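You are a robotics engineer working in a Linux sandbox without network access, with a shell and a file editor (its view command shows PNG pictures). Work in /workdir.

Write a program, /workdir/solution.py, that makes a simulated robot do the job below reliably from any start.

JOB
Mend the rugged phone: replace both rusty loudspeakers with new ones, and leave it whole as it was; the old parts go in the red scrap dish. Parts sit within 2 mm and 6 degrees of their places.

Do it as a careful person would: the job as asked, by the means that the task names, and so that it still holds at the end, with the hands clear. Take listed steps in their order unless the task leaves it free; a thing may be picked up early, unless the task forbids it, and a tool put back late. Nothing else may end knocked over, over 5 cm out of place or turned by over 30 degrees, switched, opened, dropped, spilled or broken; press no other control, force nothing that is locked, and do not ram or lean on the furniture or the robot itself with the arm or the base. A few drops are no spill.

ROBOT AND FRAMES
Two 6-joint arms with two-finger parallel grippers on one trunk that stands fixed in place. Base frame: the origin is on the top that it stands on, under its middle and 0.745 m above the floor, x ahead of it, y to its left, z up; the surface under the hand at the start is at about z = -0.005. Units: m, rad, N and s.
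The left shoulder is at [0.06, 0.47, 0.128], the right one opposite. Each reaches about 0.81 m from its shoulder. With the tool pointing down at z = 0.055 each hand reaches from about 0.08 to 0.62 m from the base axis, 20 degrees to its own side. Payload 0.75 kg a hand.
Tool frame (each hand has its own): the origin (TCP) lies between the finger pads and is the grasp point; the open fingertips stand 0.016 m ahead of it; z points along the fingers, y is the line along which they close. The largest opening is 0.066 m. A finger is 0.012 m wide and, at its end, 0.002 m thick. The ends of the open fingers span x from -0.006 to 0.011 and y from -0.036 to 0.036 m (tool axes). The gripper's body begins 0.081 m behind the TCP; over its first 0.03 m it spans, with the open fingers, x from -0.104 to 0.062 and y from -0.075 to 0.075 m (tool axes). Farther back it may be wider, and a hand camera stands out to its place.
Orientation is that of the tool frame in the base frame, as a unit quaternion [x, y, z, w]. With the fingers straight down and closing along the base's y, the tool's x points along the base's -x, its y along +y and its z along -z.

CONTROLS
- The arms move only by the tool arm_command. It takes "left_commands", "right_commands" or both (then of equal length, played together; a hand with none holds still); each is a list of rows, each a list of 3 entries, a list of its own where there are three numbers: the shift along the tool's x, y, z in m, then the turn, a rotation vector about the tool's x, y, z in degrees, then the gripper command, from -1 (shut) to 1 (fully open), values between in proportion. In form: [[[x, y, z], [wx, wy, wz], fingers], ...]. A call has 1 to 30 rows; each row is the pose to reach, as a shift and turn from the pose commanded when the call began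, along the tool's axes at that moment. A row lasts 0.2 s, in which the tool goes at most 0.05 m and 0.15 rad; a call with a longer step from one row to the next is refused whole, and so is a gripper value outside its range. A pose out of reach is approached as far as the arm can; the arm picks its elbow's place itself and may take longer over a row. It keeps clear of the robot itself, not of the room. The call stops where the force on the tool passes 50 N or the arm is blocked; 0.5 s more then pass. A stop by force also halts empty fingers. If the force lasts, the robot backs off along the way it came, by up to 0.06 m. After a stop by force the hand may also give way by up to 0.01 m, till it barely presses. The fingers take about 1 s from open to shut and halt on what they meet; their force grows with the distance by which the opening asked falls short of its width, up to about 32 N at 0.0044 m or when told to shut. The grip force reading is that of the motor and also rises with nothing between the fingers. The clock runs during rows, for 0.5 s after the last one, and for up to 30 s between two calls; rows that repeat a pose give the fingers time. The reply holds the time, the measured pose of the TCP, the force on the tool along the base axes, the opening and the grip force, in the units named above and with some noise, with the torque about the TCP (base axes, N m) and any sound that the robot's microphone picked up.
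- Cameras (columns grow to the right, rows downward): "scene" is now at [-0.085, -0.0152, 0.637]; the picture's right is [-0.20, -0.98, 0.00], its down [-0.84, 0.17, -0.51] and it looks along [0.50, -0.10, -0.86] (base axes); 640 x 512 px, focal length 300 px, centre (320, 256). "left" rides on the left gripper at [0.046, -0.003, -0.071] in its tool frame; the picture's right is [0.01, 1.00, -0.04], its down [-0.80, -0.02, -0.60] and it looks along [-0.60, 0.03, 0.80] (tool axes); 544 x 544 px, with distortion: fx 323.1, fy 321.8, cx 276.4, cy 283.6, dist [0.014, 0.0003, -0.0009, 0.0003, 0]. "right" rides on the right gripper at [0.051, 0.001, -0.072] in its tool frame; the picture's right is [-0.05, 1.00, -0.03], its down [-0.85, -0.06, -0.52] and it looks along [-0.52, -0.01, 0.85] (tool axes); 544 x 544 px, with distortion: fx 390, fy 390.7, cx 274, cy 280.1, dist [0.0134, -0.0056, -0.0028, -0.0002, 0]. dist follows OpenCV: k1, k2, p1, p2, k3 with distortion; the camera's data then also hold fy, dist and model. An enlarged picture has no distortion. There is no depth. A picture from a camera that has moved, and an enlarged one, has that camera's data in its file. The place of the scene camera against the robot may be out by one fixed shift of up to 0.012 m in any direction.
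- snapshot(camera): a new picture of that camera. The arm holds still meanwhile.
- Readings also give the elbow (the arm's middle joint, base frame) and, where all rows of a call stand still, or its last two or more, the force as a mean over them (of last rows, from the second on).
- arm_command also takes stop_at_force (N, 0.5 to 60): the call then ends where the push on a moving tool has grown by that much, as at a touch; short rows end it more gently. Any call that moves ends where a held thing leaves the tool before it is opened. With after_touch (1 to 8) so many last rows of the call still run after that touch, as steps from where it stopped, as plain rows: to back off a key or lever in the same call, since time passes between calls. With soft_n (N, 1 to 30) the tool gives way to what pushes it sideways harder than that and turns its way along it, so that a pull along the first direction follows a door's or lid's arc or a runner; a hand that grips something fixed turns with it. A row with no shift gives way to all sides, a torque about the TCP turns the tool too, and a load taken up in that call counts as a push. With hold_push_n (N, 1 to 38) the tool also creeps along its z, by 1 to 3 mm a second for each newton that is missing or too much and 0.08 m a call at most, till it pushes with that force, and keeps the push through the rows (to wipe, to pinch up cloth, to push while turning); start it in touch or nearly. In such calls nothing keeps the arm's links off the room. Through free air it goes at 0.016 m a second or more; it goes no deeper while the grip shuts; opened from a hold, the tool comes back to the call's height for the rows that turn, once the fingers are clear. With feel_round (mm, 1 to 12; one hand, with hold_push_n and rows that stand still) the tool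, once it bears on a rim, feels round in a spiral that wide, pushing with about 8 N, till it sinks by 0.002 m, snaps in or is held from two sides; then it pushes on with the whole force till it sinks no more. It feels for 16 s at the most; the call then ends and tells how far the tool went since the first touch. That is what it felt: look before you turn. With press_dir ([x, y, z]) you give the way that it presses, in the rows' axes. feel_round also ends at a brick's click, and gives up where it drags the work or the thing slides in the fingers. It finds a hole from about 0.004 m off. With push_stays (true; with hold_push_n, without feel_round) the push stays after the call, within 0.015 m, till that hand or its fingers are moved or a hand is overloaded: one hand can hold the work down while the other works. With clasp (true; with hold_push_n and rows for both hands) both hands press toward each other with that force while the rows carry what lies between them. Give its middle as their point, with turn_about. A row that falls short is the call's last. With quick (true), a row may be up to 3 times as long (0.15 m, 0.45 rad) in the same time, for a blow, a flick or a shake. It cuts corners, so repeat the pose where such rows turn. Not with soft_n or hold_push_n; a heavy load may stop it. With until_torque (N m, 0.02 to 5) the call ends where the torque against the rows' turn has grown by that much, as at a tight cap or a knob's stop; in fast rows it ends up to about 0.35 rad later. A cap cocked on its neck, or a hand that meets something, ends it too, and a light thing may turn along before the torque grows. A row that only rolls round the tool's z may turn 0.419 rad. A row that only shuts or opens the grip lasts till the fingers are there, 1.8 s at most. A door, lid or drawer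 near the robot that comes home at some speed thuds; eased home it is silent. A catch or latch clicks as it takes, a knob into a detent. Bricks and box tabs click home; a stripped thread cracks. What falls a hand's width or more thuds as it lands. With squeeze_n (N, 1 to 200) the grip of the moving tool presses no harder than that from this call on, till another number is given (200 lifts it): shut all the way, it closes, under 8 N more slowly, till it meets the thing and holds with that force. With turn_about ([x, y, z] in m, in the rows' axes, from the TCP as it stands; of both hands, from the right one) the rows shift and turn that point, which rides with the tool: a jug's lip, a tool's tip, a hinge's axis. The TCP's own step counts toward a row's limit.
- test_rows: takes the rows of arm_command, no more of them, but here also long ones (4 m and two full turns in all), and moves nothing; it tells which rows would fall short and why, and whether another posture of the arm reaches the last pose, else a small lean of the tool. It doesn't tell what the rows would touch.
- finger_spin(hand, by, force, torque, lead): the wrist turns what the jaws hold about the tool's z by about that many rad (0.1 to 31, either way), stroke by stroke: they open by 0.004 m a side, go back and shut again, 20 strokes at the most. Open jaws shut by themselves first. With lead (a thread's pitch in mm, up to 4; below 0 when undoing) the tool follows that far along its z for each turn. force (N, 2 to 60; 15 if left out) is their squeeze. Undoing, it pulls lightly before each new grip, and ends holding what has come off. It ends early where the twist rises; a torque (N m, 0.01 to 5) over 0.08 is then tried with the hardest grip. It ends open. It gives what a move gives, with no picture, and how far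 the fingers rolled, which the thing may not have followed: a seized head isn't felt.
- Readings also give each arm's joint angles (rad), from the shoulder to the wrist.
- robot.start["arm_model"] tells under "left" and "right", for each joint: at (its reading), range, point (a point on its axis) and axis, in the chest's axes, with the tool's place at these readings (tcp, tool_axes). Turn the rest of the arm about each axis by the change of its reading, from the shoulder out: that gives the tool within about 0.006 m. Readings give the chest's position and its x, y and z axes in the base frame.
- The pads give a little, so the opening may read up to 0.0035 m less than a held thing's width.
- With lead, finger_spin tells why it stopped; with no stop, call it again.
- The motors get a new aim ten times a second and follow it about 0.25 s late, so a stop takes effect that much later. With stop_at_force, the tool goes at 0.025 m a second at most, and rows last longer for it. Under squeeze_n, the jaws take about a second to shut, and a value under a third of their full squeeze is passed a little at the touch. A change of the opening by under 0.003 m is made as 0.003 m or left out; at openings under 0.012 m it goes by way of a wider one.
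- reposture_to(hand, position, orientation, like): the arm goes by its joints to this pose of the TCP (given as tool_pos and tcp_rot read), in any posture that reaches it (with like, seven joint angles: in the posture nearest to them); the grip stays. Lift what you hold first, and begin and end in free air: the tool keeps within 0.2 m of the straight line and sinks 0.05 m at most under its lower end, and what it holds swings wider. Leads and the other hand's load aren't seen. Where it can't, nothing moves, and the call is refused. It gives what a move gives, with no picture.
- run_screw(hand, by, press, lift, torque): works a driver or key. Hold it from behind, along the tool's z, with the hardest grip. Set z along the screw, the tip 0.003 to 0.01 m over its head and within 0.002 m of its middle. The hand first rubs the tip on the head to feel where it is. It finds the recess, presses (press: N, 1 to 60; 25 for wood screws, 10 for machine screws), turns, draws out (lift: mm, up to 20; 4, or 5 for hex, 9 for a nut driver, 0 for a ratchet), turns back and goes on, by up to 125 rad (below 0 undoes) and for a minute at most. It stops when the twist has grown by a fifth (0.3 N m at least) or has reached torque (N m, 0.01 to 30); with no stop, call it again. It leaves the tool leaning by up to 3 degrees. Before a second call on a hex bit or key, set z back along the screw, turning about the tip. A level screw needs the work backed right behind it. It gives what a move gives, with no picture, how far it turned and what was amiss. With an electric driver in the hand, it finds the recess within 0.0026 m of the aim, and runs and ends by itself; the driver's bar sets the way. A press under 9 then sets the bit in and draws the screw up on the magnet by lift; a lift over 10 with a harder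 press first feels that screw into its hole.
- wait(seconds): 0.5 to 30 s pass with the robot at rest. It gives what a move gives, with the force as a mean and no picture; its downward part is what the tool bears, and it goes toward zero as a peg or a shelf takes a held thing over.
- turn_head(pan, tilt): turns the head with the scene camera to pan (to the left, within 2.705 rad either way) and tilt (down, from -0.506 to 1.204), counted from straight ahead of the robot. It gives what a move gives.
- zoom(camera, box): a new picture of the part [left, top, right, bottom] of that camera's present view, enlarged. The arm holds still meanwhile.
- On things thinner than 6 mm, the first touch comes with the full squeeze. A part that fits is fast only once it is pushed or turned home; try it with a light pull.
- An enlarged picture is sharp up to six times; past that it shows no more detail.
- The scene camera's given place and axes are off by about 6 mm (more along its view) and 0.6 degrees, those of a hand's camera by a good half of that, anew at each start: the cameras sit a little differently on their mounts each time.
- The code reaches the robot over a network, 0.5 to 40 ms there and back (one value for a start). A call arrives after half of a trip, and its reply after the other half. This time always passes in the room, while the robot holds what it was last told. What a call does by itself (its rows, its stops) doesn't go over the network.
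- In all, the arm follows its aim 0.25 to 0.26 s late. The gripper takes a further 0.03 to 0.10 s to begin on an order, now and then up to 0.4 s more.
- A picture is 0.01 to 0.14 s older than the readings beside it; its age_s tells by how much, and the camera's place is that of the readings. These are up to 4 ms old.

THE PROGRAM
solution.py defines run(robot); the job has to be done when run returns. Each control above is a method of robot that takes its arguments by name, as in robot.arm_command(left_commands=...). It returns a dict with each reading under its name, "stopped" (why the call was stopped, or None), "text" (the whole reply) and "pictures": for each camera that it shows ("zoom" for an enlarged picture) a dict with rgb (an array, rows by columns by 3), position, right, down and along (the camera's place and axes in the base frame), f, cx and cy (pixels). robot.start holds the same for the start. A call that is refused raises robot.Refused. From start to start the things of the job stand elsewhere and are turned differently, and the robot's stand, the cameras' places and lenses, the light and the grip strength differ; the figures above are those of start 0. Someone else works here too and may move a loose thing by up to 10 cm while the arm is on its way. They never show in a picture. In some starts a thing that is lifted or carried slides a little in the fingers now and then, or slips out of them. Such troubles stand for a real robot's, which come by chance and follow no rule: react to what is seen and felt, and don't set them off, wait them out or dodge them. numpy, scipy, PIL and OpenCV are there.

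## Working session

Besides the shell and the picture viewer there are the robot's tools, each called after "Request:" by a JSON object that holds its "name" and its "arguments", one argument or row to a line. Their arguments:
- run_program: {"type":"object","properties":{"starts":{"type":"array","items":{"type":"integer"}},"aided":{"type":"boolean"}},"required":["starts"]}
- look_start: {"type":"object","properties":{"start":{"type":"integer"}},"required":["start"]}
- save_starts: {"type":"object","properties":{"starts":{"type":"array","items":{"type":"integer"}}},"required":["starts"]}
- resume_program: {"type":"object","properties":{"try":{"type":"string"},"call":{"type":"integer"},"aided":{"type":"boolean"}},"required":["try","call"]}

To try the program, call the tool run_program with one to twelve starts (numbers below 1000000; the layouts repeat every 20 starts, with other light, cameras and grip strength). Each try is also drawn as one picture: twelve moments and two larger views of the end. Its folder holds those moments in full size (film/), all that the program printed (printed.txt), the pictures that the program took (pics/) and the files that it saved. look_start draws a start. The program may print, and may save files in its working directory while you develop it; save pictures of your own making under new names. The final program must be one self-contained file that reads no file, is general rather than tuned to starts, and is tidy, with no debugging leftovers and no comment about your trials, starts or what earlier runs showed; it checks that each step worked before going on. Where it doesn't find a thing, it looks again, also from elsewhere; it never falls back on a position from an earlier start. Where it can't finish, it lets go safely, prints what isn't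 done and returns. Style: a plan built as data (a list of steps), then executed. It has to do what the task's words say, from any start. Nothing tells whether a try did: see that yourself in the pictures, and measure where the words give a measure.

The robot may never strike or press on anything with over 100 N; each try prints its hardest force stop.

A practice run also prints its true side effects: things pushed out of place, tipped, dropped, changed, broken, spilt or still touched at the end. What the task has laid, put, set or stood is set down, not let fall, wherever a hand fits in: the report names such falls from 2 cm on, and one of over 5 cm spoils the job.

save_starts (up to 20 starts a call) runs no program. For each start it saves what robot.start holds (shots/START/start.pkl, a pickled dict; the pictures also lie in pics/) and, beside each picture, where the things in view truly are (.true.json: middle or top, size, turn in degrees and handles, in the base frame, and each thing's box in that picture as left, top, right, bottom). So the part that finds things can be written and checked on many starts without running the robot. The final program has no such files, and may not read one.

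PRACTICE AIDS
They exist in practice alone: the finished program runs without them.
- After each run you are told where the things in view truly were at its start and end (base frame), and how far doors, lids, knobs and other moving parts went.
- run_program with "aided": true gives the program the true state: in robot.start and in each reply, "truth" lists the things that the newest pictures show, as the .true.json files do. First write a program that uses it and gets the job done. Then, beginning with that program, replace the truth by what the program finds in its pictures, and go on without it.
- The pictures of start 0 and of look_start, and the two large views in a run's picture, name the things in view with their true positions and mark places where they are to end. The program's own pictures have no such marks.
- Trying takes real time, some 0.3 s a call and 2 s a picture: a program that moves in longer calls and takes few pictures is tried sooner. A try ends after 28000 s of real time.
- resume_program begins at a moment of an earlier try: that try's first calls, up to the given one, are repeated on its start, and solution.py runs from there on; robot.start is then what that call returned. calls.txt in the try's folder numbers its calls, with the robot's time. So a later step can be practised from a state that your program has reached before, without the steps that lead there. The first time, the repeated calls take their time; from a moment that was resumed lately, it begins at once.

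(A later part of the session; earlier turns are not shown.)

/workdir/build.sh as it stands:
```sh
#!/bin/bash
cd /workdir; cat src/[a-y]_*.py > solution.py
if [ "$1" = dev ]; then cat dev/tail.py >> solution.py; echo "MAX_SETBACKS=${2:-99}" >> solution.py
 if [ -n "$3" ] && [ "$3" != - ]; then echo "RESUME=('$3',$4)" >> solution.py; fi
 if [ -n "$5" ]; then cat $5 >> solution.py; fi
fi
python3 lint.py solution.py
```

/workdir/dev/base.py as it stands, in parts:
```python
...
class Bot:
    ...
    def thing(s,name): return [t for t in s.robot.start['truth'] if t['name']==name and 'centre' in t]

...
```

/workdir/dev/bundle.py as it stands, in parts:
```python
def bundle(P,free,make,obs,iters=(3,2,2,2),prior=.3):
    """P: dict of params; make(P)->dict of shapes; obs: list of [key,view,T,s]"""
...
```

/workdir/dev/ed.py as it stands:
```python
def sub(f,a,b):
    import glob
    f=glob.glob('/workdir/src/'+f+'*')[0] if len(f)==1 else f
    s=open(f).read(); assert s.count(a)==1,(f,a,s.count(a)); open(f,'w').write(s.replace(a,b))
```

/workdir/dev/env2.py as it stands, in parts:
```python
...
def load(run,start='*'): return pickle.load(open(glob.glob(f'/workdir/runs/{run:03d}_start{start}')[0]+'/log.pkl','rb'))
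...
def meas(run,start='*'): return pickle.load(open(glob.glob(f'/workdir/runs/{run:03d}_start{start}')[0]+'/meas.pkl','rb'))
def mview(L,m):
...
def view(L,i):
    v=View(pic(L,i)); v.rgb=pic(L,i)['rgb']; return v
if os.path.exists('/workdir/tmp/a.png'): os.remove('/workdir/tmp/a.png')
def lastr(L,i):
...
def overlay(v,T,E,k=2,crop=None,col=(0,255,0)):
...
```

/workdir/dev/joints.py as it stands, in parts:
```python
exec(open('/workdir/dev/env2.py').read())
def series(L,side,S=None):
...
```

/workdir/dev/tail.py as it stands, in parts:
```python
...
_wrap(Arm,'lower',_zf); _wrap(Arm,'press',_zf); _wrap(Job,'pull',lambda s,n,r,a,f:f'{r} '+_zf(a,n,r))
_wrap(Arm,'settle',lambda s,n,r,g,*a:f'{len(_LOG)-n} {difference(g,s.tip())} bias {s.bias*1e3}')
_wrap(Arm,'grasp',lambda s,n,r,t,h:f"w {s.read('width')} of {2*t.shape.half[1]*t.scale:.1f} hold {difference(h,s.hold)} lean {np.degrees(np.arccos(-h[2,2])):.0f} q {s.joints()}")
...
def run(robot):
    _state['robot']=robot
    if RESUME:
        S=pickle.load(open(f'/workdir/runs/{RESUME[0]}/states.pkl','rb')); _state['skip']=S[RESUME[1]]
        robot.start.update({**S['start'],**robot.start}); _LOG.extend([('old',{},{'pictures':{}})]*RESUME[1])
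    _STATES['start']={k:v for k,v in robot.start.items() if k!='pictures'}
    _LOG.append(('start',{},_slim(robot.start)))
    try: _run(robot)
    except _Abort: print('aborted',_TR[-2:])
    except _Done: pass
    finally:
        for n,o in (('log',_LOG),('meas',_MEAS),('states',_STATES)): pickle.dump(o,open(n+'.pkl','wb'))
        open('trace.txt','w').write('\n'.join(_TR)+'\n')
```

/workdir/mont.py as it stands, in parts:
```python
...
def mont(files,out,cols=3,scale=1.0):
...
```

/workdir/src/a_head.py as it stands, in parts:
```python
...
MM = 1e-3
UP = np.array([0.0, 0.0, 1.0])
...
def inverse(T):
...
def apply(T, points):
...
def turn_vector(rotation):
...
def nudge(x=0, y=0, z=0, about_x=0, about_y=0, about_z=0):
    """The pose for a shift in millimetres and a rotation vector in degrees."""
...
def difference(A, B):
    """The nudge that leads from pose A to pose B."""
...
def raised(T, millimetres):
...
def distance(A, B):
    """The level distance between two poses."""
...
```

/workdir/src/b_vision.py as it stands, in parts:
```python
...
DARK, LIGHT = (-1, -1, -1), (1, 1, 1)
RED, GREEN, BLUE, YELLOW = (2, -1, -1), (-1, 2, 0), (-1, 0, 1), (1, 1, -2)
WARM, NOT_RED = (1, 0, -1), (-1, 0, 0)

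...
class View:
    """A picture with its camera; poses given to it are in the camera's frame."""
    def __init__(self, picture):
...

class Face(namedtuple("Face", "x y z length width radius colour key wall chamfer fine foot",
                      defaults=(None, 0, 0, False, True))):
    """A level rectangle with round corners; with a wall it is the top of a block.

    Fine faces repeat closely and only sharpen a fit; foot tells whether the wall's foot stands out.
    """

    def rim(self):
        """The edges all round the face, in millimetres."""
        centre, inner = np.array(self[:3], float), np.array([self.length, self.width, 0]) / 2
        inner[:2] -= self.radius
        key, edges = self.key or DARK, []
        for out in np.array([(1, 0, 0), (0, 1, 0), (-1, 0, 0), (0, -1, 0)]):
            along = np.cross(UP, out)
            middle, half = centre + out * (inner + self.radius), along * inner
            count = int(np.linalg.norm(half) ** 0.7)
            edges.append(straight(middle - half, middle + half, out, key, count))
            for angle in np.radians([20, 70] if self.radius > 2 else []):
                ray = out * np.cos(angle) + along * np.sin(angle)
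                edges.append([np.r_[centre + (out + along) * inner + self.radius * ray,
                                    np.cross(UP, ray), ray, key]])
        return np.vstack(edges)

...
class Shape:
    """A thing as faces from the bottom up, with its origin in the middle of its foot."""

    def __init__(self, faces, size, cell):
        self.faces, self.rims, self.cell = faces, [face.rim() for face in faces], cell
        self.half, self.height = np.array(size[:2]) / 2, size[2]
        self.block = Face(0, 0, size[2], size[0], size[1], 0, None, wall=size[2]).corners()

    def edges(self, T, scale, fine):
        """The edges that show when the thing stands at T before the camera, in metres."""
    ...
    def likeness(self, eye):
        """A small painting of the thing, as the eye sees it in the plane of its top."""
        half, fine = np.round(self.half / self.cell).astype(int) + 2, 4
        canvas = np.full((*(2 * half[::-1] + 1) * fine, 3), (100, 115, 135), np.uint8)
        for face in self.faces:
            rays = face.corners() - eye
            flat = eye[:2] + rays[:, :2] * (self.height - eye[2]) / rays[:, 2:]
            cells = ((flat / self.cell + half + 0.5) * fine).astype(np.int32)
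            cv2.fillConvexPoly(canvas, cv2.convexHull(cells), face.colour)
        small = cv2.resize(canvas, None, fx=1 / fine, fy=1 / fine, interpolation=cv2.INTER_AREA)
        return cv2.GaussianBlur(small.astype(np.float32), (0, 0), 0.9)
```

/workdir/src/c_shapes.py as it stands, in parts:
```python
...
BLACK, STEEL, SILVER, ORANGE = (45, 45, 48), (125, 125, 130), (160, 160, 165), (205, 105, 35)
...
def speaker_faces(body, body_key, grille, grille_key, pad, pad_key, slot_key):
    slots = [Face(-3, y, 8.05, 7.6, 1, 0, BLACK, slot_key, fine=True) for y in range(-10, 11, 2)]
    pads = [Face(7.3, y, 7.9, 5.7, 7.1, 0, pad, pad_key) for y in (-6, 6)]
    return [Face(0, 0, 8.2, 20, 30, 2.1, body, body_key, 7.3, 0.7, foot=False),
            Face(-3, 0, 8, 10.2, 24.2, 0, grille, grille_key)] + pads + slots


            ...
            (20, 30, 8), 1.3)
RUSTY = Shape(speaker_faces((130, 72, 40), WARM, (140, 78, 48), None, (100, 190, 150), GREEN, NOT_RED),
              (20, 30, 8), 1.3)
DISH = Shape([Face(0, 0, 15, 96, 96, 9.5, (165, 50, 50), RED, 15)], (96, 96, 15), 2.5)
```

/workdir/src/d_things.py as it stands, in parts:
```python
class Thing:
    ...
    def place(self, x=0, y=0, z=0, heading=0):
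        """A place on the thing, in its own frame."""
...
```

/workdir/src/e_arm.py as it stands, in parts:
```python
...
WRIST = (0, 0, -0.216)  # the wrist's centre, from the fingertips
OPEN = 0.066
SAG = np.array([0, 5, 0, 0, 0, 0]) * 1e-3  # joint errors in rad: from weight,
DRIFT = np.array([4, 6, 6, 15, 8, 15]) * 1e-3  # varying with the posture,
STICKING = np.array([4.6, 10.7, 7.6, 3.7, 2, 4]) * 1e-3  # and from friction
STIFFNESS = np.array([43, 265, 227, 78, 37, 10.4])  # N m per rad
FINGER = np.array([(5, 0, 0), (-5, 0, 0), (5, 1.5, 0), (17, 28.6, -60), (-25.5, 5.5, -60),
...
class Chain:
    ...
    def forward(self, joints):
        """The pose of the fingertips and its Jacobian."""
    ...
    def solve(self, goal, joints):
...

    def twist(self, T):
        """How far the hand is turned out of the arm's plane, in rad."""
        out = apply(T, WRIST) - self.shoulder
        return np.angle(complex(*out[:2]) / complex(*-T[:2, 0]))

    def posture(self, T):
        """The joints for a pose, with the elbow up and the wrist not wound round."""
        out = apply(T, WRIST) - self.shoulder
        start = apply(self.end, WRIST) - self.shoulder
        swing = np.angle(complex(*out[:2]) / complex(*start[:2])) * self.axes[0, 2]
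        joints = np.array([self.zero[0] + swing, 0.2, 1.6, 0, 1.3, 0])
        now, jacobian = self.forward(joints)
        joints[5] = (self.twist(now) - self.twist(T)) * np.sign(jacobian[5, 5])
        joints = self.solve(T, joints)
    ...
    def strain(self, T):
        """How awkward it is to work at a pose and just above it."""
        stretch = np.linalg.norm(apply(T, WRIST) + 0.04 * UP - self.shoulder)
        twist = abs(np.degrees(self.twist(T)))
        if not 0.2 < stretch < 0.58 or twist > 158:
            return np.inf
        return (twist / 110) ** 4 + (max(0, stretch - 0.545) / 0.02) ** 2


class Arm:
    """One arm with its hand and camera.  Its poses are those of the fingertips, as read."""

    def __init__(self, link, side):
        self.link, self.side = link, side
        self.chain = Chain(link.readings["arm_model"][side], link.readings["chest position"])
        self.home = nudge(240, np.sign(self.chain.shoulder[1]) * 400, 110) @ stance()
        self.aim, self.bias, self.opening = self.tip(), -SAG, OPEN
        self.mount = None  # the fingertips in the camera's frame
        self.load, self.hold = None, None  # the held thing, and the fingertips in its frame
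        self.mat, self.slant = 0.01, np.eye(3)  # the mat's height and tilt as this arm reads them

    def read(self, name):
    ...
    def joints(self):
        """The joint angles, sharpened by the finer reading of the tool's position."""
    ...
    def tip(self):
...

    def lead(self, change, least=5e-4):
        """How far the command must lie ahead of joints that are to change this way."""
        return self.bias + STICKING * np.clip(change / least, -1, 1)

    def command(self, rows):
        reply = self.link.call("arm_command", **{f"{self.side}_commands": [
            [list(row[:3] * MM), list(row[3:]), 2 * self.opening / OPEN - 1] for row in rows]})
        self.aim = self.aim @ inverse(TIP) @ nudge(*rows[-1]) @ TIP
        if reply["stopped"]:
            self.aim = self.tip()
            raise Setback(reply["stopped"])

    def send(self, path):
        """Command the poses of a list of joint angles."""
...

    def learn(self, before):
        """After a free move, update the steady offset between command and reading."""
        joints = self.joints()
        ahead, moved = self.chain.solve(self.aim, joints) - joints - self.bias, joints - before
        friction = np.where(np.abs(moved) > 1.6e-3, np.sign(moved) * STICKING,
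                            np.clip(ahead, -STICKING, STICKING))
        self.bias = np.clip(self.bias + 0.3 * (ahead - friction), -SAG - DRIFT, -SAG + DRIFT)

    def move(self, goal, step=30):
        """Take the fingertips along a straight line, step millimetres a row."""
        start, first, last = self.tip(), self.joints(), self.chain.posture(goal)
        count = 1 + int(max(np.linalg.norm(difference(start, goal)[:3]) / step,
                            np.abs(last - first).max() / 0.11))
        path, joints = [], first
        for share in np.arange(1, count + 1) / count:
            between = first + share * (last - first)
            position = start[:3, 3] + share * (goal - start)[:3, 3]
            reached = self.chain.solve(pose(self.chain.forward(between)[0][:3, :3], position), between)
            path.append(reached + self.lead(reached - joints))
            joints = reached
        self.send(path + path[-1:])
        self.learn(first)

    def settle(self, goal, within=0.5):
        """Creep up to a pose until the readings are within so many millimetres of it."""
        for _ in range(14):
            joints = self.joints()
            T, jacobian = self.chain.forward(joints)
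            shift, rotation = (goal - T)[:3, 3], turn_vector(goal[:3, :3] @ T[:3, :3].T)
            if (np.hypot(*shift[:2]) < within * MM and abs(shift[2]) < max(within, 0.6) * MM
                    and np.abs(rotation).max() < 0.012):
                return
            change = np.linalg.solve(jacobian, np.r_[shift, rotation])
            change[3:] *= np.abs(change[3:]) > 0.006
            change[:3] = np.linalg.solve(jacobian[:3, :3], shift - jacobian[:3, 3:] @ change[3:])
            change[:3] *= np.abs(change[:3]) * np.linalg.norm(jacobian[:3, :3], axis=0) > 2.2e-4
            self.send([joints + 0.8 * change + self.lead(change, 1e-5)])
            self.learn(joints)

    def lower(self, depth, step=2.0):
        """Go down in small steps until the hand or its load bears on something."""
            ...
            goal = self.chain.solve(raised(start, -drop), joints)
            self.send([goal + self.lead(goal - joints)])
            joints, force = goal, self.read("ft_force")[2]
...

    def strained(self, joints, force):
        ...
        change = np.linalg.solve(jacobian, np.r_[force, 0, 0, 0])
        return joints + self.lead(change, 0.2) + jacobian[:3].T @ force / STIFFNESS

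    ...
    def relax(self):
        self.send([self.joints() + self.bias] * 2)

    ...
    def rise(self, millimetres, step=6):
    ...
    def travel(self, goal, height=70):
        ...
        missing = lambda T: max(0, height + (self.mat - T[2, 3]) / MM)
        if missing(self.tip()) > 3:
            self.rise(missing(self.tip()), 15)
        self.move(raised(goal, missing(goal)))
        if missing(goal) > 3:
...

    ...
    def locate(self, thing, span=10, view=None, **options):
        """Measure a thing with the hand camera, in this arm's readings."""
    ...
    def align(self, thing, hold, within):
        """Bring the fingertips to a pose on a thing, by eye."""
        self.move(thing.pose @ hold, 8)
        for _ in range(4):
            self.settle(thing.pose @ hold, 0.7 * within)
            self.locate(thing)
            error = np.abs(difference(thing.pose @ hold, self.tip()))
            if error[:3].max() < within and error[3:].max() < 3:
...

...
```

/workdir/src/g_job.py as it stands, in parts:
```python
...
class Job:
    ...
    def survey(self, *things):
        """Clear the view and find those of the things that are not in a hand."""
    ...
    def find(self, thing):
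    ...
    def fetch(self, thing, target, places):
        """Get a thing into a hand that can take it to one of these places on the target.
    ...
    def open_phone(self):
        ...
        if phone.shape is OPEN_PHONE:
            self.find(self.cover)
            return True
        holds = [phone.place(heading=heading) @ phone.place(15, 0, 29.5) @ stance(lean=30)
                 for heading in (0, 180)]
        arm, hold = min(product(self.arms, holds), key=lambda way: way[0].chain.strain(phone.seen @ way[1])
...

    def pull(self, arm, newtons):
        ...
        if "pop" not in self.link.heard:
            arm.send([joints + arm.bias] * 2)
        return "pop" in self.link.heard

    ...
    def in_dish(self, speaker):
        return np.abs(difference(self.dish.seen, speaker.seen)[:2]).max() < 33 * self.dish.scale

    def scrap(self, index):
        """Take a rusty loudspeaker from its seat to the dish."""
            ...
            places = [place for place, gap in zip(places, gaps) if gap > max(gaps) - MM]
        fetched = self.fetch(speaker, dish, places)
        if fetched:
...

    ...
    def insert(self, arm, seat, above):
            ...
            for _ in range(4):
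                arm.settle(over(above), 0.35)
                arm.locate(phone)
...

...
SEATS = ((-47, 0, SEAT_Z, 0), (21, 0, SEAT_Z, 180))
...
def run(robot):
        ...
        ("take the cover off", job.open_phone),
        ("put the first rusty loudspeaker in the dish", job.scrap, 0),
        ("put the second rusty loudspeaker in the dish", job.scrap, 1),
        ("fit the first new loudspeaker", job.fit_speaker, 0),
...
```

```bash
cd /workdir
cat > tmp/t4.py <<'E'
exec(open('/workdir/dev/joints.py').read())
np.set_printoptions(precision=1)
def fit(Ls,name):
    rows=[];y=[];js=[]
    for n,(L,side,hi) in enumerate(Ls):
        o,a=series(L,side)
        for i,q,c,dq,dc,F,nr,T in o:
            if abs(q[4])<.35 or i>hi or F[2]>5.5 or F[2]<-6 or np.abs(c-q).max()>.05: continue
            J=a.chain.forward(q)[1]; p=T[:3,3]; X=np.array([[0,p[2],-p[1]],[-p[2],0,p[0]],[p[1],-p[0],0]])
            B=np.linalg.solve(J,np.block([[np.eye(3),X],[np.zeros((3,3)),np.eye(3)]]))
            g=J[2]
            for j in range(6):
                if abs(dq[j])>4e-3 and dq[j]*dc[j]>0 and abs(dc[j])>3e-3 and abs(dc[j])<.06:
                    r=np.zeros(18+6*len(Ls)); s=np.sign(dq[j]); r[j]=g[j]; r[6+j]=s; r[12+j]=s*abs(g[j])*(j in (1,)); r[18+6*n:24+6*n]=B[j]; rows.append(r); y.append(c[j]-q[j]); js.append(j)
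    A=np.array(rows); y=np.array(y)*1e3; js=np.array(js); w=np.ones(len(y))
    for _ in range(8):
        x=np.linalg.solve((A.T*w)@A+1e-3*np.eye(A.shape[1]),(A.T*w)@y); w=1/(1+((A@x-y)/4)**2)
    print(name,len(y),'sag',x[:6],'fr',x[6:12],'frload',x[13].round(1),'rms',np.array([1.48*np.median(abs(A@x-y)[js==j]) for j in range(6)]))
A=load(26,20); B=A[:55]+load(27,20)[55:]; C=load(25,20); D=load(25,3); E=load(24,0); F=load(24,20)
fit([(A,'left',999),(C,'left',999),(F,'left',999)],'20L'); fit([(B,'right',118),(C,'right',68)],'20R'); fit([(D,'left',77)],'3L'); fit([(E,'left',999)],'0L')
fit([(A,'left',999),(C,'left',999),(F,'left',999),(B,'right',118),(C,'right',68),(D,'left',77),(E,'left',999),(E,'right',50)],'all')
E
python3 tmp/t4.py
```

```text
20L 328 sag [ 0.  59.6 29.4 10.7 -7.   1.6] fr [ 6.6 -1.4  8.2  0.8  2.6  2.1] frload 26.2 rms [1.8 2.4 3.8 4.1 4.2 6.2]
20R 72 sag [  0.   36.9   4.3 -19.7  54.5  -0. ] fr [ 5.4 -1.9  2.2  0.7  1.2  3.1] frload 28.0 rms [1.6 1.2 4.5 3.2 4.7 5.7]
3L 74 sag [ 0.  28.9 10.6 -4.3 47.4  0.9] fr [6.  5.6 7.9 2.  2.9 5.1] frload 7.5 rms [2.6 1.3 1.3 1.4 2.2 2.8]
0L 72 sag [ 0.  62.6 18.8  2.2 74.5 -0.4] fr [ 9.5 -7.   6.   5.3  1.2  3.2] frload 49.1 rms [2.4 1.9 1.2 2.1 2.3 5.2]
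all 567 sag [ 0.  49.7 19.2 34.6 50.7  1.5] fr [ 7.1 -1.2  7.6  2.   1.4  3.7] frload 27.1 rms [1.4 2.8 3.4 3.8 3.5 5.4]
```

```bash
cd /workdir && python3 - <<'E'
exec(open('dev/ed.py').read())
s=open('src/e_arm.py').read()
def between(s,a,b,new):
    i=s.index(a); j=s.index(b,i); return s[:i]+new+s[j:]
open('dev/ed.py','a').write('''def span(f,a,b,new):
    import glob
    f=glob.glob('/workdir/src/'+f+'*')[0] if len(f)==1 else f
    s=open(f).read(); assert s.count(a)==1,(f,a,s.count(a)); i=s.index(a); j=s.index(b,i+1) if b else len(s); open(f,'w').write(s[:i]+new+s[j:])
''')
exec(open('dev/ed.py').read())
span('e','SAG = np','STIFFNESS =','''SAG = np.array([0, 45, 18, 20, 45, 0]) * 1e-3  # rad per metre of level lever
STICKING = np.array([6.5, 0, 7.3, 2.5, 2, 3.7]) * 1e-3  # rad
STICKING_LOADED = np.array([0, 25, 0, 0, 0, 0]) * 1e-3  # rad per metre of level lever
''')
sub('e','''    def twist(self, T):''','''    def slack(self, joints):
        """How far each joint sags below its command, and how far it trails it by friction."""
        levers = self.forward(joints)[1][2]
        return SAG * levers, STICKING + STICKING_LOADED * np.abs(levers)

    def order(self, joints, direction=0):
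        """The command that takes the joints to these angles when they turn this way."""
        sag, sticking = self.slack(joints)
        return joints + sag + sticking * np.clip(direction, -1, 1)

    def twist(self, T):''')
span('e','        stretch = np.linalg.norm(apply','\n\nclass Arm','''        out = apply(T, WRIST) - self.shoulder
        stretch, twist = np.linalg.norm(out + 0.04 * UP), abs(np.degrees(self.twist(T)))
        if not 0.2 < stretch < 0.58 or twist > 158:
            return np.inf
        level = np.hypot(*out[:2])
        slope = np.arctan2(out[2], level) - np.arccos(np.linalg.norm(out) / ARM_LENGTH)
        bend = T[:3, 2] @ np.r_[np.sin(slope) * out[:2] / level, -np.cos(slope)]
        if bend < 0.4:  # a nearly straight wrist cannot be steered
            return np.inf
        return (twist / 110) ** 4 + (max(0, stretch - 0.545) / 0.02) ** 2
''')
sub('e','OPEN = 0.066','ARM_LENGTH, OPEN = 0.606, 0.066')
sub('e','''        self.aim, self.bias, self.opening = self.tip(), -SAG, OPEN
''','''        self.aim = self.chain.forward(self.chain.order(self.joints()))[0]  # the commanded pose
        self.opening = OPEN
''')
span('e','    def lead(self','    def command','')
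span('e','    def learn(self','    def lower','''    def learn(self, before):
        """Judge the commanded pose anew from where a free move has ended; give the correction."""
        joints = self.joints()
        command, (sag, sticking) = self.chain.solve(self.aim, joints), self.chain.slack(joints)
        ahead, moved = command - joints - sag, joints - before
        friction = np.where(np.abs(moved) > 1e-3, np.sign(moved) * sticking,
                            np.clip(ahead, -0.8 * sticking, 0.8 * sticking))
        aim = self.chain.forward(command - np.repeat([0.5, 0.25], 3) * (ahead - friction))[0]
        correction, self.aim = aim @ inverse(self.aim), aim
        return correction

    def move(self, goal, step=30):
        """Take the fingertips along a straight line, step millimetres a row."""
        start, first, last = self.tip(), self.joints(), self.chain.posture(goal)
        count = 1 + int(max(np.linalg.norm(difference(start, goal)[:3]) / step,
                            np.abs(last - first).max() / 0.11))
        way = [first]
        for share in np.arange(1, count + 1) / count:
            joints = first + share * (last - first)
            for _ in range(5):
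                T, jacobian = self.chain.forward(joints)
                joints[:3] += np.linalg.solve(jacobian[:3, :3], (start + share * (goal - start) - T)[:3, 3])
            way.append(joints)
        path = [self.chain.order(joints, change / 3e-3 * count)
                for joints, change in zip(way[1:], np.diff(way, axis=0))]
        self.send(path + path[-1:])
        self.learn(first if np.abs(last - first).max() < 0.2 else way[-2])

    def settle(self, goal, within, height):
        """Creep up to a pose, to within so many millimetres across and in height.

        The wrist, which sticks least, makes the small corrections.
        """
        learnt = np.eye(4)
        for _ in range(12):
            joints = self.joints()
            T, jacobian = self.chain.forward(joints)
            shift, rotation = (goal - T)[:3, 3], turn_vector(goal[:3, :3] @ T[:3, :3].T)
            shift[2] *= abs(shift[2]) > height * MM
            coarse = shift[2] or np.linalg.norm(shift) > 3 * MM or np.hypot(*rotation[:2]) > 0.025
            if not coarse and np.linalg.norm(shift) < within * MM and abs(rotation[2]) < 0.012:
                return True
            change = np.linalg.solve(jacobian, np.r_[shift, rotation]) * bool(coarse)
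            change[:3] *= np.abs(change[:3]) > (2e-3, 6e-4, 1.5e-3)
            wanted = np.r_[shift, rotation] - jacobian[:, :3] @ change[:3]
            change[3:] = np.linalg.solve(jacobian[[0, 1, 5], 3:], wanted[[0, 1, 5]])
            self.send([self.chain.order(joints + 0.8 * change, change / np.repeat([1e-4, 2e-3], 3))])
            learnt = self.learn(joints) @ learnt
        self.aim = inverse(learnt) @ self.aim
        return False

''')
sub('e',"self.send([goal + self.lead(goal - joints)])","self.send([self.chain.order(goal, (goal - joints) / 5e-4)])")
sub('e',"return joints + self.lead(change, 0.2) + jacobian","return self.chain.order(joints, change / 0.2) + jacobian")
sub('e',"self.send([self.joints() + self.bias] * 2)","self.send([self.chain.order(self.joints())] * 2)")
sub('e','''        if missing(self.tip()) > 3:
            self.rise(missing(self.tip()), 15)
''','''        for _ in range(3):
            if missing(self.tip()) > 3:
                self.rise(missing(self.tip()), 15)
''')
span('e','        self.move(thing.pose @ hold, 8)','            self.locate(thing)\n            error','''        self.move(raised(thing.pose @ hold, 1), 6)
        for _ in range(4):
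            if not self.settle(thing.pose @ hold, 0.7 * within, 0.6 * within):
                self.rise(3)
''')
sub('g',"arm.send([joints + arm.bias] * 2)","arm.send([arm.chain.order(joints)] * 2)")
sub('g',"arm.settle(over(above), 0.35)","arm.settle(over(above), 0.35, 0.8)")
sub('b',"WARM, NOT_RED = (1, 0, -1), (-1, 0, 0)","WARM, BROWN, NOT_RED = (1, 0, -1), (0, 1, -1), (-1, 0, 0)")
sub('c',"(130, 72, 40), WARM","(130, 72, 40), BROWN")
span('g','    def scrap(self','        fetched = self.fetch(speaker, dish','''    def scrap(self, count):
        """Take a rusty loudspeaker to the dish, until so many lie in it."""
        dish = self.dish
        self.survey(self.phone, dish, *self.rusty)
        scrapped = [speaker for speaker in self.rusty if self.in_dish(speaker)]
        if len(scrapped) >= count:
            return True
        speaker = next(speaker for speaker in self.rusty if speaker not in scrapped)
        places = [dish.place(heading=heading) @ dish.place(x, 0, 3)
                  for heading, x in product(range(0, 360, 90), (-17, 17))]
        for other in scrapped:
            gaps = [distance(dish.seen @ place, other.seen) for place in places]
            places = [place for place, gap in zip(places, gaps) if gap > max(gaps) - MM]
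''')
sub('g',"        return np.abs(difference(self.dish.seen, speaker.seen)[:2]).max() < 33 * self.dish.scale","""        return (speaker.seen is not None
                and np.abs(difference(self.dish.seen, speaker.seen)[:2]).max() < 38 * self.dish.scale)""")
sub('g','''            self.find(self.cover)
            return True''','''            self.find(self.cover)
            for speaker, seat in zip(self.rusty, SEATS):
                speaker.pose = speaker.seen = phone.seen @ phone.place(*seat)
            return True''')
sub('g','job.scrap, 1)','job.scrap, 2)'); sub('g','job.scrap, 0)','job.scrap, 1)')
sub('dev/tail.py'," bias {s.bias*1e3}","")
sub('dev/tail.py',"{len(_LOG)-n} {difference(g,s.tip())}","{len(_LOG)-n} {(s.tip()-g)[:3,3]*1e3} {difference(g,s.tip())[3:]}")
E
./build.sh dev 1
```

```text
(no output)
```

Request:
{"name": "run_program", "arguments": {
  "starts": [20,3],
  "aided": true
}}

```text
start 20: the program ran to its end; ended at 148 s after 190 calls; force stops 0; side effects: none; picture: runs/029_start20/film.png
truly, at the start (base frame, m): clamped rugged phone middle [0.229, 0.09, 0.017], turned -114.0 degrees; new loudspeaker middle [0.225, -0.119, 0.011], turned -96.0 degrees; new loudspeaker middle [0.142, -0.109, 0.011], turned -79.0 degrees; phone back cover middle [0.229, 0.09, 0.032], turned -114.0 degrees; red scrap dish top [0.138, -0.189, 0.004], turned -99.0 degrees; rugged phone leaflet middle [0.449, 0.006, 0.125], turned -88.0 degrees; phone job board middle [0.198, 0.017, 0.001], turned -91.0 degrees; red scrap dish middle [0.138, -0.189, 0.008], turned -99.0 degrees
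truly, at the end (base frame, m): clamped rugged phone middle [0.229, 0.09, 0.017], turned -114.0 degrees; rugged phone battery middle [0.234, 0.102, 0.029], turned -114.0 degrees; new loudspeaker middle [0.225, -0.119, 0.011], turned -96.0 degrees; new loudspeaker middle [0.142, -0.109, 0.011], turned -79.0 degrees; phone back cover middle [0.252, 0.412, 0.001], turned -79.0 degrees; rusty loudspeaker middle [0.141, -0.173, 0.008], turned -100.0 degrees; rusty loudspeaker middle [0.136, -0.205, 0.008], turned 80.0 degrees; red scrap dish top [0.138, -0.189, 0.004], turned -99.0 degrees; red scrap dish middle [0.138, -0.189, 0.008], turned -99.0 degrees; lead box middle [0.068, -0.657, 0.034], turned -37.0 degrees; wrapped phone middle [0.202, -0.758, 0.003], turned -10.0 degrees; phone job board middle [0.198, 0.017, 0.001], turned -91.0 degrees; teal mailer left inner wall middle [0.008, -0.732, -0.004], turned to 0.0 degrees (shut 90.0, open 0.0); teal mailer left lid wing middle [0.176, -0.813, -0.004], turned to 0.0 degrees (shut 90.0, open 0.0); rugged phone leaflet middle [0.449, 0.006, 0.125], turned -88.0 degrees; teal mailer left back ear middle [0.09, -0.803, -0.004], turned to 0.0 degrees (shut 90.0, open 0.0)
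truly, parts that move: teal mailer left inner wall turns from 90 (shut) to 0 (open) degrees: 0 at the start, 0 to 0 on the way, 0 at the end; teal mailer left lid wing turns from 90 (shut) to 0 (open) degrees: 0 at the start, 0 to 0 on the way, 0 at the end; teal mailer left back ear turns from 90 (shut) to 0 (open) degrees: 0 at the start, 0 to 0 on the way, 0 at the end; teal mailer left wall top turns from 90 (shut) to 0 (open) degrees: 0 at the start, 0 to 0 on the way, 0 at the end
Trying again to put the second rusty loudspeaker in the dish: the rusty loudspeaker is nowhere to be seen.
aborted ['190 SETBACK the rusty loudspeaker is nowhere to be seen', "190 ['<module>', 'run', 'run', 'scrap', 'survey', 'find', '_s']"]

start 3: the program ran to its end; ended at 144 s after 172 calls; force stops 0; side effects: none; picture: runs/029_start3/film.png
truly, at the start (base frame, m): clamped rugged phone middle [0.259, 0.112, 0.018], turned -71.0 degrees; new loudspeaker middle [0.288, -0.026, 0.013], turned -81.0 degrees; new loudspeaker middle [0.221, -0.043, 0.013], turned -72.0 degrees; phone back cover middle [0.259, 0.112, 0.032], turned -71.0 degrees; red scrap dish top [0.269, -0.135, 0.007], turned -124.0 degrees; red scrap dish middle [0.269, -0.135, 0.011], turned -124.0 degrees; phone job board middle [0.228, 0.093, 0.003], turned -76.0 degrees; rugged phone leaflet middle [0.492, 0.094, 0.121], turned -82.0 degrees
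truly, at the end (base frame, m): clamped rugged phone middle [0.259, 0.112, 0.018], turned -71.0 degrees; rugged phone battery middle [0.255, 0.124, 0.03], turned -71.0 degrees; new loudspeaker middle [0.288, -0.026, 0.013], turned -81.0 degrees; new loudspeaker middle [0.221, -0.043, 0.013], turned -72.0 degrees; phone back cover middle [0.228, -0.281, 0.003], turned 177.0 degrees; rusty loudspeaker middle [0.28, -0.12, 0.011], turned -125.0 degrees; rusty loudspeaker middle [0.266, 0.093, 0.03], turned 109.0 degrees; red scrap dish top [0.269, -0.135, 0.007], turned -124.0 degrees; lead box middle [0.211, -0.607, 0.041], turned -76.0 degrees; wrapped phone middle [0.32, -0.647, 0.006], turned 55.0 degrees; red scrap dish middle [0.269, -0.135, 0.011], turned -124.0 degrees; teal mailer left inner wall middle [0.179, -0.696, -0.002], turned to 0.0 degrees (shut 90.0, open 0.0); phone job board middle [0.228, 0.093, 0.003], turned -76.0 degrees; teal mailer left lid wing middle [0.358, -0.749, -0.002], turned to 0.0 degrees (shut 90.0, open 0.0); rugged phone leaflet middle [0.492, 0.094, 0.121], turned -82.0 degrees
truly, parts that move: teal mailer left inner wall turns from 90 (shut) to 0 (open) degrees: 0 at the start, 0 to 0 on the way, 0 at the end; teal mailer left back ear turns from 90 (shut) to 0 (open) degrees: 0 at the start, 0 to 0 on the way, 0 at the end; teal mailer left lid wing turns from 90 (shut) to 0 (open) degrees: 0 at the start, 0 to 0 on the way, 0 at the end
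Trying again to put the first rusty loudspeaker in the dish: the rusty loudspeaker is nowhere to be seen.
aborted ['172 SETBACK the rusty loudspeaker is nowhere to be seen', "172 ['<module>', 'run', 'run', 'scrap', 'survey', 'find', '_s']"]
```

```bash
cd /workdir && sed -i "s/print('aborted',_TR\[-2:\])/print('aborted')/" dev/tail.py; for s in 20 3; do ./tr 29 $s open_phone | grep -v 'scene \(OPEN\|DISH\)\|RUSTY 0.[0-4]\|\(left\|right\) [A-Z]* 1.0' | sed '/SETBACK/q'; done
```

```text
15 == open_phone
17 m10 scene SHUT_PHONE 1.0 [0.2 -0.5 0.2 -0.9 0.2 0.2]
17 resize 1.0191
24 settle 1 [0.7 -0.5 -0.4] [-0.1 0.2 0.1]
31 settle 5 [0.4 0 -0.4] [-0.3 0.1 0.3]
33 grasp w 0.0573 of 59.0 hold [0.7 0.2 0.3 -0.2 0.1 0.3] lean 30 q [ 1. 0.2 2. 0.7 0.8 -1.5]
33 resize 1.0069
34 !! ['heard: pop'] 
34 pull True 47.0/-3
36 - lay_down left 
50 lower 31.6/1 28.8/2 28.2/2 25.7/2 22.9/3 22.2/2 20.6/3 18.7/2 16.9/6 15.6/10 15.2/27
53 == open_phone
56 m17 scene COVER 0.88 [-7.5 5.5 4.7 -0.3 0.1 0.2]
56 == scrap 1
60 m20 scene RUSTY 1.0 [2.9 -3.5 8.9 -0.1 0.1 0 ]
61 m21 scene RUSTY 1.0 [-2.8 3.4 8.2 -0.1 0.1 -0.2]
61 - pick_up left rusty loudspeaker 
64 m22 left RUSTY 0.91 [3. -5. 0.7 -0.1 -1. -0.1]
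67 m23 left RUSTY 0.94 [0.3 0.6 0.5 0.1 -0.6 -0.2]
68 settle 0 [-0.5 1.4 0.3] [0.2 0.1 -0.3]
69 m24 left RUSTY 0.94 [0.2 0.5 0.3 0.1 0.5 0.1]
72 settle 2 [0.1 -0.4 0.5] [-0.2 -0.1 0.2]
73 m25 left RUSTY 0.94 [0.1 0 -0.1 -0.2 0.1 0.1]
74 grasp w 0.0288 of 30.2 hold [-0.5 0.3 -0.4 -0.4 -0.1 0.4] lean 32 q [0.8 0.2 2.1 0.8 0.8 -1.8]
76 m26 left RUSTY 0.87 [-0.1 0.4 -0.1 0.1 0.3 -0.2]
80 m27 left RUSTY 0.74 [-0.1 0 0 0.1 0.5 0 ]
93 lower 38.2/1 36.5/2 35.2/2 33.5/2 31.0/1 27.7/2 26.8/2 23.8/3 22.5/3 22.3/5 22.4/6 22.2/7
96 == scrap 1
103 m31 scene RUSTY 1.0 [5.2 -8.6 11. 0.2 0.1 -0.2]
104 m32 scene RUSTY 1.0 [-2.7 3.5 8.3 -0.2 0.1 0 ]
104 == scrap 2
108 m35 scene RUSTY 1.0 [-2. -3.6 8.9 0.2 0 0 ]
109 m36 scene RUSTY 1.0 [-2.7 3.6 8.5 -0.1 0.1 0 ]
109 - pick_up right rusty loudspeaker 
111 m37 right RUSTY 0.9 [3.8 14.6 -7.4 0 -1.6 -0.5]
114 m38 right RUSTY 0.91 [-2.3 0.1 -0.6 0.3 -1.4 -0.3]
118 settle 3 [-0.7 -0.7 -0.9] [-0.2 0.2 0.2]
119 m39 right RUSTY 0.82 [-0.7 -0.4 0.3 0.4 -0.7 0 ]
132 settle 12 [0.8 -0.6 0 ] [ 0.2 0 -0.2]
134 m40 right RUSTY 0.85 [-0.3 -0.1 0.3 -0.3 -0.1 0 ]
137 settle 3 [-0.1 -0.6 0.3] [0.3 0.2 -0.1]
138 m41 right RUSTY 0.88 [0 0.1 -0.1 0.2 -0.1 0 ]
139 grasp w 0.0291 of 30.2 hold [0.3 -0.2 -0.5 0.5 0.2 -0.2] lean 16 q [ 1.3 0.6 1.3 -0.1 0.9 0.2]
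141 m42 right RUSTY 0.83 [-0.2 -0.2 0.1 0.4 -0.1 0.1]
145 m43 right RUSTY 0.74 [0 0 -0.1 -0.4 0.7 0.1]
154 lower 39.3/3 37.1/3 35.3/3 33.0/3 30.7/2 28.7/4 28.6/12 28.4/15
157 == scrap 2
163 m47 scene RUSTY 1.0 [-2.6 -4. 9.6 0.2 0 0 ]
174 m82 scene RUSTY 0.5 [-8.1 11.2 6.8 0 0.1 10 ]
175 SETBACK the rusty loudspeaker is nowhere to be seen
15 == open_phone
17 m10 scene SHUT_PHONE 1.0 [0 0.1 0 -0.4 0.1 0 ]
17 resize 0.9476
24 settle 0 [0.6 -0.4 1. ] [0 0 0.1]
32 settle 6 [-0.3 0 0.2] [0 0 0.1]
34 grasp w 0.0536 of 54.9 hold [0.6 -0.6 -0.1 0.1 0 0.1] lean 30 q [ 1.2 0.8 1. 0.4 1. -0.9]
34 resize 0.943
36 !! ['heard: pop'] 
36 pull True 46.0/-1 55.5/-2
38 - lay_down right 
51 lower 33.4/2 31.2/2 29.4/2 27.3/2 25.4/2 23.5/3 22.1/5 21.1/7 20.8/11
54 == open_phone
59 m17 scene COVER 1.0 [-1.7 18.4 -5.7 -0.3 -0.1 -2.5]
59 == scrap 1
63 m20 scene RUSTY 1.0 [-0.2 0 0.6 -0.1 0 -0.1]
64 m21 scene RUSTY 1.0 [-0.2 -0.4 -0.1 0.2 0 -0.1]
64 - pick_up left rusty loudspeaker 
70 settle 0 [0.1 -0.1 1.3] [-0.1 0.1 -0.1]
71 m24 left RUSTY 0.91 [-0.1 1.3 0.7 -0.6 -0.8 0 ]
73 settle 1 [-0.1 0.2 0 ] [0 0 -0.]
74 m25 left RUSTY 0.74 [0.2 0.7 0.2 0.4 -0.2 0 ]
75 grasp w 0.027 of 28.3 hold [0.4 -0.7 0.2 0.5 0.3 0 ] lean 0 q [ 1. 0.2 2. 0.1 1. -0.2]
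77 m26 left RUSTY 0.67 [-0.1 -0.6 0.1 0.1 0.1 0.1]
77 - lay_down left 
90 lower 40.0/0 38.8/2 36.6/2 34.1/3 31.7/3 29.9/2 27.9/2 26.8/2 26.7/6 26.7/9
93 == scrap 1
99 m29 scene RUSTY 1.0 [5.7 2.8 -5.7 -0.1 0 -5.9]
100 m30 scene RUSTY 1.0 [0 0.8 0.9 0.1 0 0.2]
100 - pick_up right rusty loudspeaker 
108 settle 0 [-0.1 0.1 0 ] [-0.2 0 0.1]
119 settle 9 [0.2 0.3 0.1] [-0.1 -0.2 0 ]
121 grasp w 0.027 of 28.3 hold [-0.3 -0.5 -0.4 -0.3 -0.2 0.2] lean 0 q [1.3 0.6 1.3 0 1.2 -0.3]
127 m36 right RUSTY 0.83 [-0.2 -0.1 0 -1. 7.1 0.2]
134 lower 35.5/2 34.1/2 31.7/2 29.3/2 28.4/2 28.3/6
137 == scrap 1
146 m49 scene RUSTY 1.0 [1.4 3.9 6.5 -2. 0.3 -0.6]
147 m50 scene RUSTY 0.92 [0.8 1.4 2.7 0 -0.1 -0.6]
148 m54 scene RUSTY 1.0 [2. 4.3 8.1 -1.9 0.2 -0.6]
149 m55 scene RUSTY 0.92 [1.2 1.3 3.2 0 -0.1 -0.6]
155 SETBACK the rusty loudspeaker is nowhere to be seen
```

```bash
cd /workdir && ./tr 29 20 '^157' | head -7;  ./tr 29 3 '^137' | head -6; cat > tmp/t1.py <<'E'
exec(open('/workdir/dev/env2.py').read())
ims=[]
for a in sys.argv[1:]:
    run,st,ks=a.split(':'); L=load(int(run),st); M=meas(int(run),st)
    for k in map(int,ks.split(',')):
        m=M[k]; v,t=mview(L,m); T=inverse(v.pose)@m['T']; sm=t.shape.half[0]<20 and v.focal[0]<500
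        im=overlay(v,T,t.shape.edges(T,t.scale,True),3 if sm else 1,500 if sm else None); cv2.putText(im,f'{st}:{k}',(5,25),0,.8,(255,255,0),2); ims.append(im)
mont(ims,'tmp/a.png',3 if len(ims)!=4 else 2,.9)
E
cp tmp/t1.py ov.py; python3 ov.py 29:20:48,27,39 29:3:40,26,36
```

```text
157 == scrap 2
161 m45 scene OPEN_PHONE 0.87 [3.3 -3.8 9.6 -0.2 0 0 ]
162 m46 scene DISH 0.91 [-7.4 -5.3 2.5 -2.3 -1.9 2. ]
163 m47 scene RUSTY 1.0 [-2.6 -4. 9.6 0.2 0 0 ]
164 m48 scene RUSTY 0.24 [-32.9 16.5 -0.6 0 0 1. ]
165 m49 scene RUSTY 0.31 [-4.1 -0.7 -0.5 0.1 0.2 0.6]
165 m50 scene RUSTY 0.24 [-3.9 -3.8 -1.8 0.2 0 1.4]
137 == scrap 1
141 m38 scene OPEN_PHONE 0.91 [-0.1 -1.9 3.4 -0.6 0.2 0 ]
142 m39 scene DISH 0.95 [8.8 3.3 -5. 0.8 -0.4 -1. ]
143 m40 scene RUSTY 0.38 [-0.4 2.2 -2.6 -0.1 0 0.7]
144 m41 scene RUSTY 0.14 [0 1.2 0 -0.3 0 -1. ]
144 m42 scene RUSTY 0.22 [-3.4 -7.4 8.5 -0.9 -0.1 22.4]
```

View /workdir/tmp/a.png

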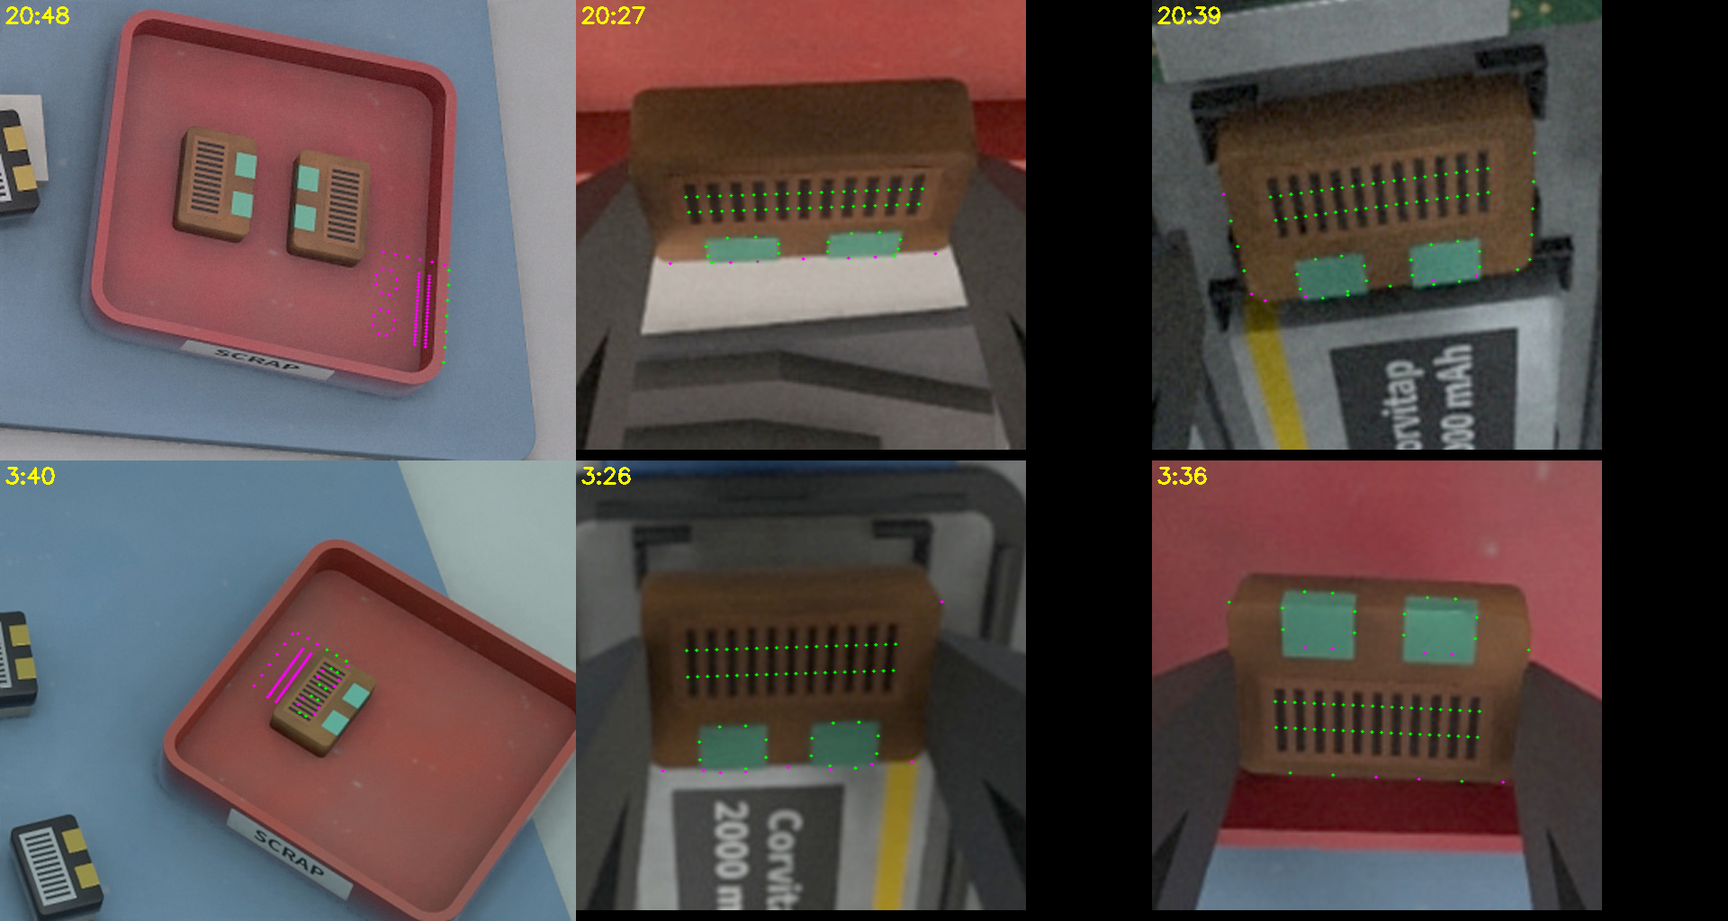

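```bash
cd /workdir && cat dev/bundle.py; python3 - <<'E'
exec(open('dev/ed.py').read())
sub('b','fine foot",\n                      defaults=(None, 0, 0, False, True))):','fine foot wraps",\n                      defaults=(None, 0, 0, False, True, False))):')
sub('b',"only sharpen a fit; foot tells whether the wall's foot stands out.","only sharpen a fit; foot tells whether the wall's foot stands\n    out; a face that wraps goes on round the corner at its +x side and has no edge there.")
sub('b',"(-1, 0, 0), (0, -1, 0)]):","(-1, 0, 0), (0, -1, 0)][self.wraps:]):")
sub('b',"count = int(np.linalg.norm(half) ** 0.7)","count = max(1, int(np.linalg.norm(half) ** 0.7))")
sub('b',"def __init__(self, faces, size, cell):\n        self.faces, self.rims, self.cell = faces, [face.rim() for face in faces], cell\n","def __init__(self, faces, size, cell, margin=2):\n        self.faces, self.rims = faces, [face.rim() for face in faces]\n        self.cell, self.margin = cell, margin  # of its likeness, in millimetres and in cells\n")
sub('b',"np.round(self.half / self.cell).astype(int) + 2, 4","(self.half / self.cell - 0.5).astype(int) + self.margin, 4")
sub('b',"cell, margin=2","cell, margin=3")
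sub('c',"pad, pad_key) for y","pad, pad_key, wraps=True) for y")
sub('c',"NOT_RED),\n              (20, 30, 8), 1.3)","NOT_RED),\n              (20, 30, 8), 1.3, margin=0)")
E
cat > tmp/b2.py <<'E'
exec(open('dev/env2.py').read()); exec(open('dev/bundle.py').read())
P=dict(sl=20,sw=30,sr=2.1,sc=.7,sz=8,kx=-3,kz=8.05,kl=7.6,kw=1,kp=2,dx=7.3,dy=6,dz=8.05,dw=7.1,fl=10.2,fw=24.2)
def make(P):
    g=type('g',(),P)
    def sp(new):
        return [Face(0,0,g.sz,g.sl,g.sw,g.sr,BLACK,DARK if new else BROWN,7.3,g.sc,foot=False),Face(g.kx,0,g.kz,g.fl,g.fw,0,BLACK,LIGHT if new else None)]+[Face(g.dx,y*g.dy,g.dz,5.7,g.dw,0,BLACK,YELLOW if new else GREEN,wraps=True) for y in(-1,1)]+[Face(g.kx,y*g.kp,g.kz,g.kl,g.kw,0,BLACK,DARK if new else NOT_RED) for y in range(-5,6)]
    return dict(rusty=Shape(sp(0),(1,1,1),1),new=Shape(sp(1),(1,1,1),1))
obs=[]; L=load(26,20); M=meas(26,20); s=1.0078
for i,k in ((64,20),(72,23),(79,26),(87,29),(94,32)):
    m=M[k]; T=inverse(m['cam'])@m['T']; T[:3,3]*=s/m['scale']; obs.append(['rusty',view(L,i),T@nudge(-47*s,0,24.5*s),s])
for run,st in ((29,20),(29,3),(27,20)):
    L=load(run,st); n=0
    for m in meas(run,st):
        if m['shape'] in('RUSTY','NEW') and m['q']>.73:
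            v,t=mview(L,m)
            if 500<v.focal[0]<1500: continue
            obs.append([m['shape'].lower(),v,inverse(m['cam'])@m['T'],m['scale']])
F=pickle.load(open('tmp/fits.pkl','rb')); obs+=[['new',View(p),T,s] for p,T,s,q in F['new']]
print(len(obs)); P=bundle(P,[k for k in P if k not in('kp','kx','sz')],make,obs,(4,3,2,2,2))
E
python3 tmp/b2.py
```

```text
def bundle(P,free,make,obs,iters=(3,2,2,2),prior=.3):
    """P: dict of params; make(P)->dict of shapes; obs: list of [key,view,T,s]"""
    P=dict(P); P0=dict(P); n=len(free)
    for reach in iters:
        S=make(P); Sd=[make({**P,k:P[k]+1e-4}) for k in free]; Js=[]; rs=[]
        for j,(key,v,T,s) in enumerate(obs):
            E=S[key].edges(T,s,True); uv,nn,off,c=v.trace(T,E,reach); ok=c>6; J=np.zeros((len(E),n+6*len(obs)))
            d=lambda T,E:((v.project(apply(T,E[:,:3]))-uv)*nn).sum(1)/1e-4
            for k in range(n):
                E2=Sd[k][key].edges(T,s,True)
                if len(E2)==len(E): J[:,k]=np.clip(d(T,E2),-20,20)
            for k in range(6): J[:,n+6*j+k]=d(T@nudge(*np.eye(6)[k]*1e-4),E)
            Js.append(J[ok]); rs.append(off[ok])
        J=np.vstack(Js); r=np.concatenate(rs); dx=np.zeros(J.shape[1]); pr=np.r_[[prior]*n,[1e-3]*6*len(obs)]; dr=np.r_[[P[k]-P0[k] for k in free],[0]*6*len(obs)]
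        for w in (2,1,.6,.4,.3,.3):
            Wt=J.T/(1+((J@dx-r)/w)**2); H=Wt@J+np.diag(pr); dx=np.linalg.solve(H,Wt@r-pr*dr)
        for k in range(n): P[free[k]]+=dx[k]
        for j,o in enumerate(obs): o[2]=o[2]@nudge(*dx[n+6*j:n+6*j+6])
        e=np.abs(J@dx-r); print('n',len(r),'median',np.median(e).round(3),'in1',(e<1).mean().round(3))
    sd=.3*np.sqrt(np.diag(np.linalg.inv(H))); print(' '.join(f'{k}={P[k]:.2f}({sd[i]:.2f})' for i,k in enumerate(free)))
    return P
78
n 6580 median 0.08 in1 0.993
n 6592 median 0.077 in1 0.995
n 6588 median 0.076 in1 0.996
n 6596 median 0.075 in1 0.995
n 6589 median 0.075 in1 0.996
sl=19.87(0.04) sw=29.90(0.02) sr=2.54(0.03) sc=0.21(0.05) kz=8.24(0.04) kl=7.52(0.01) kw=1.02(0.00) dx=7.21(0.01) dy=5.99(0.00) dz=8.06(0.04) dw=7.09(0.01) fl=9.99(0.03) fw=24.09(0.04)
```

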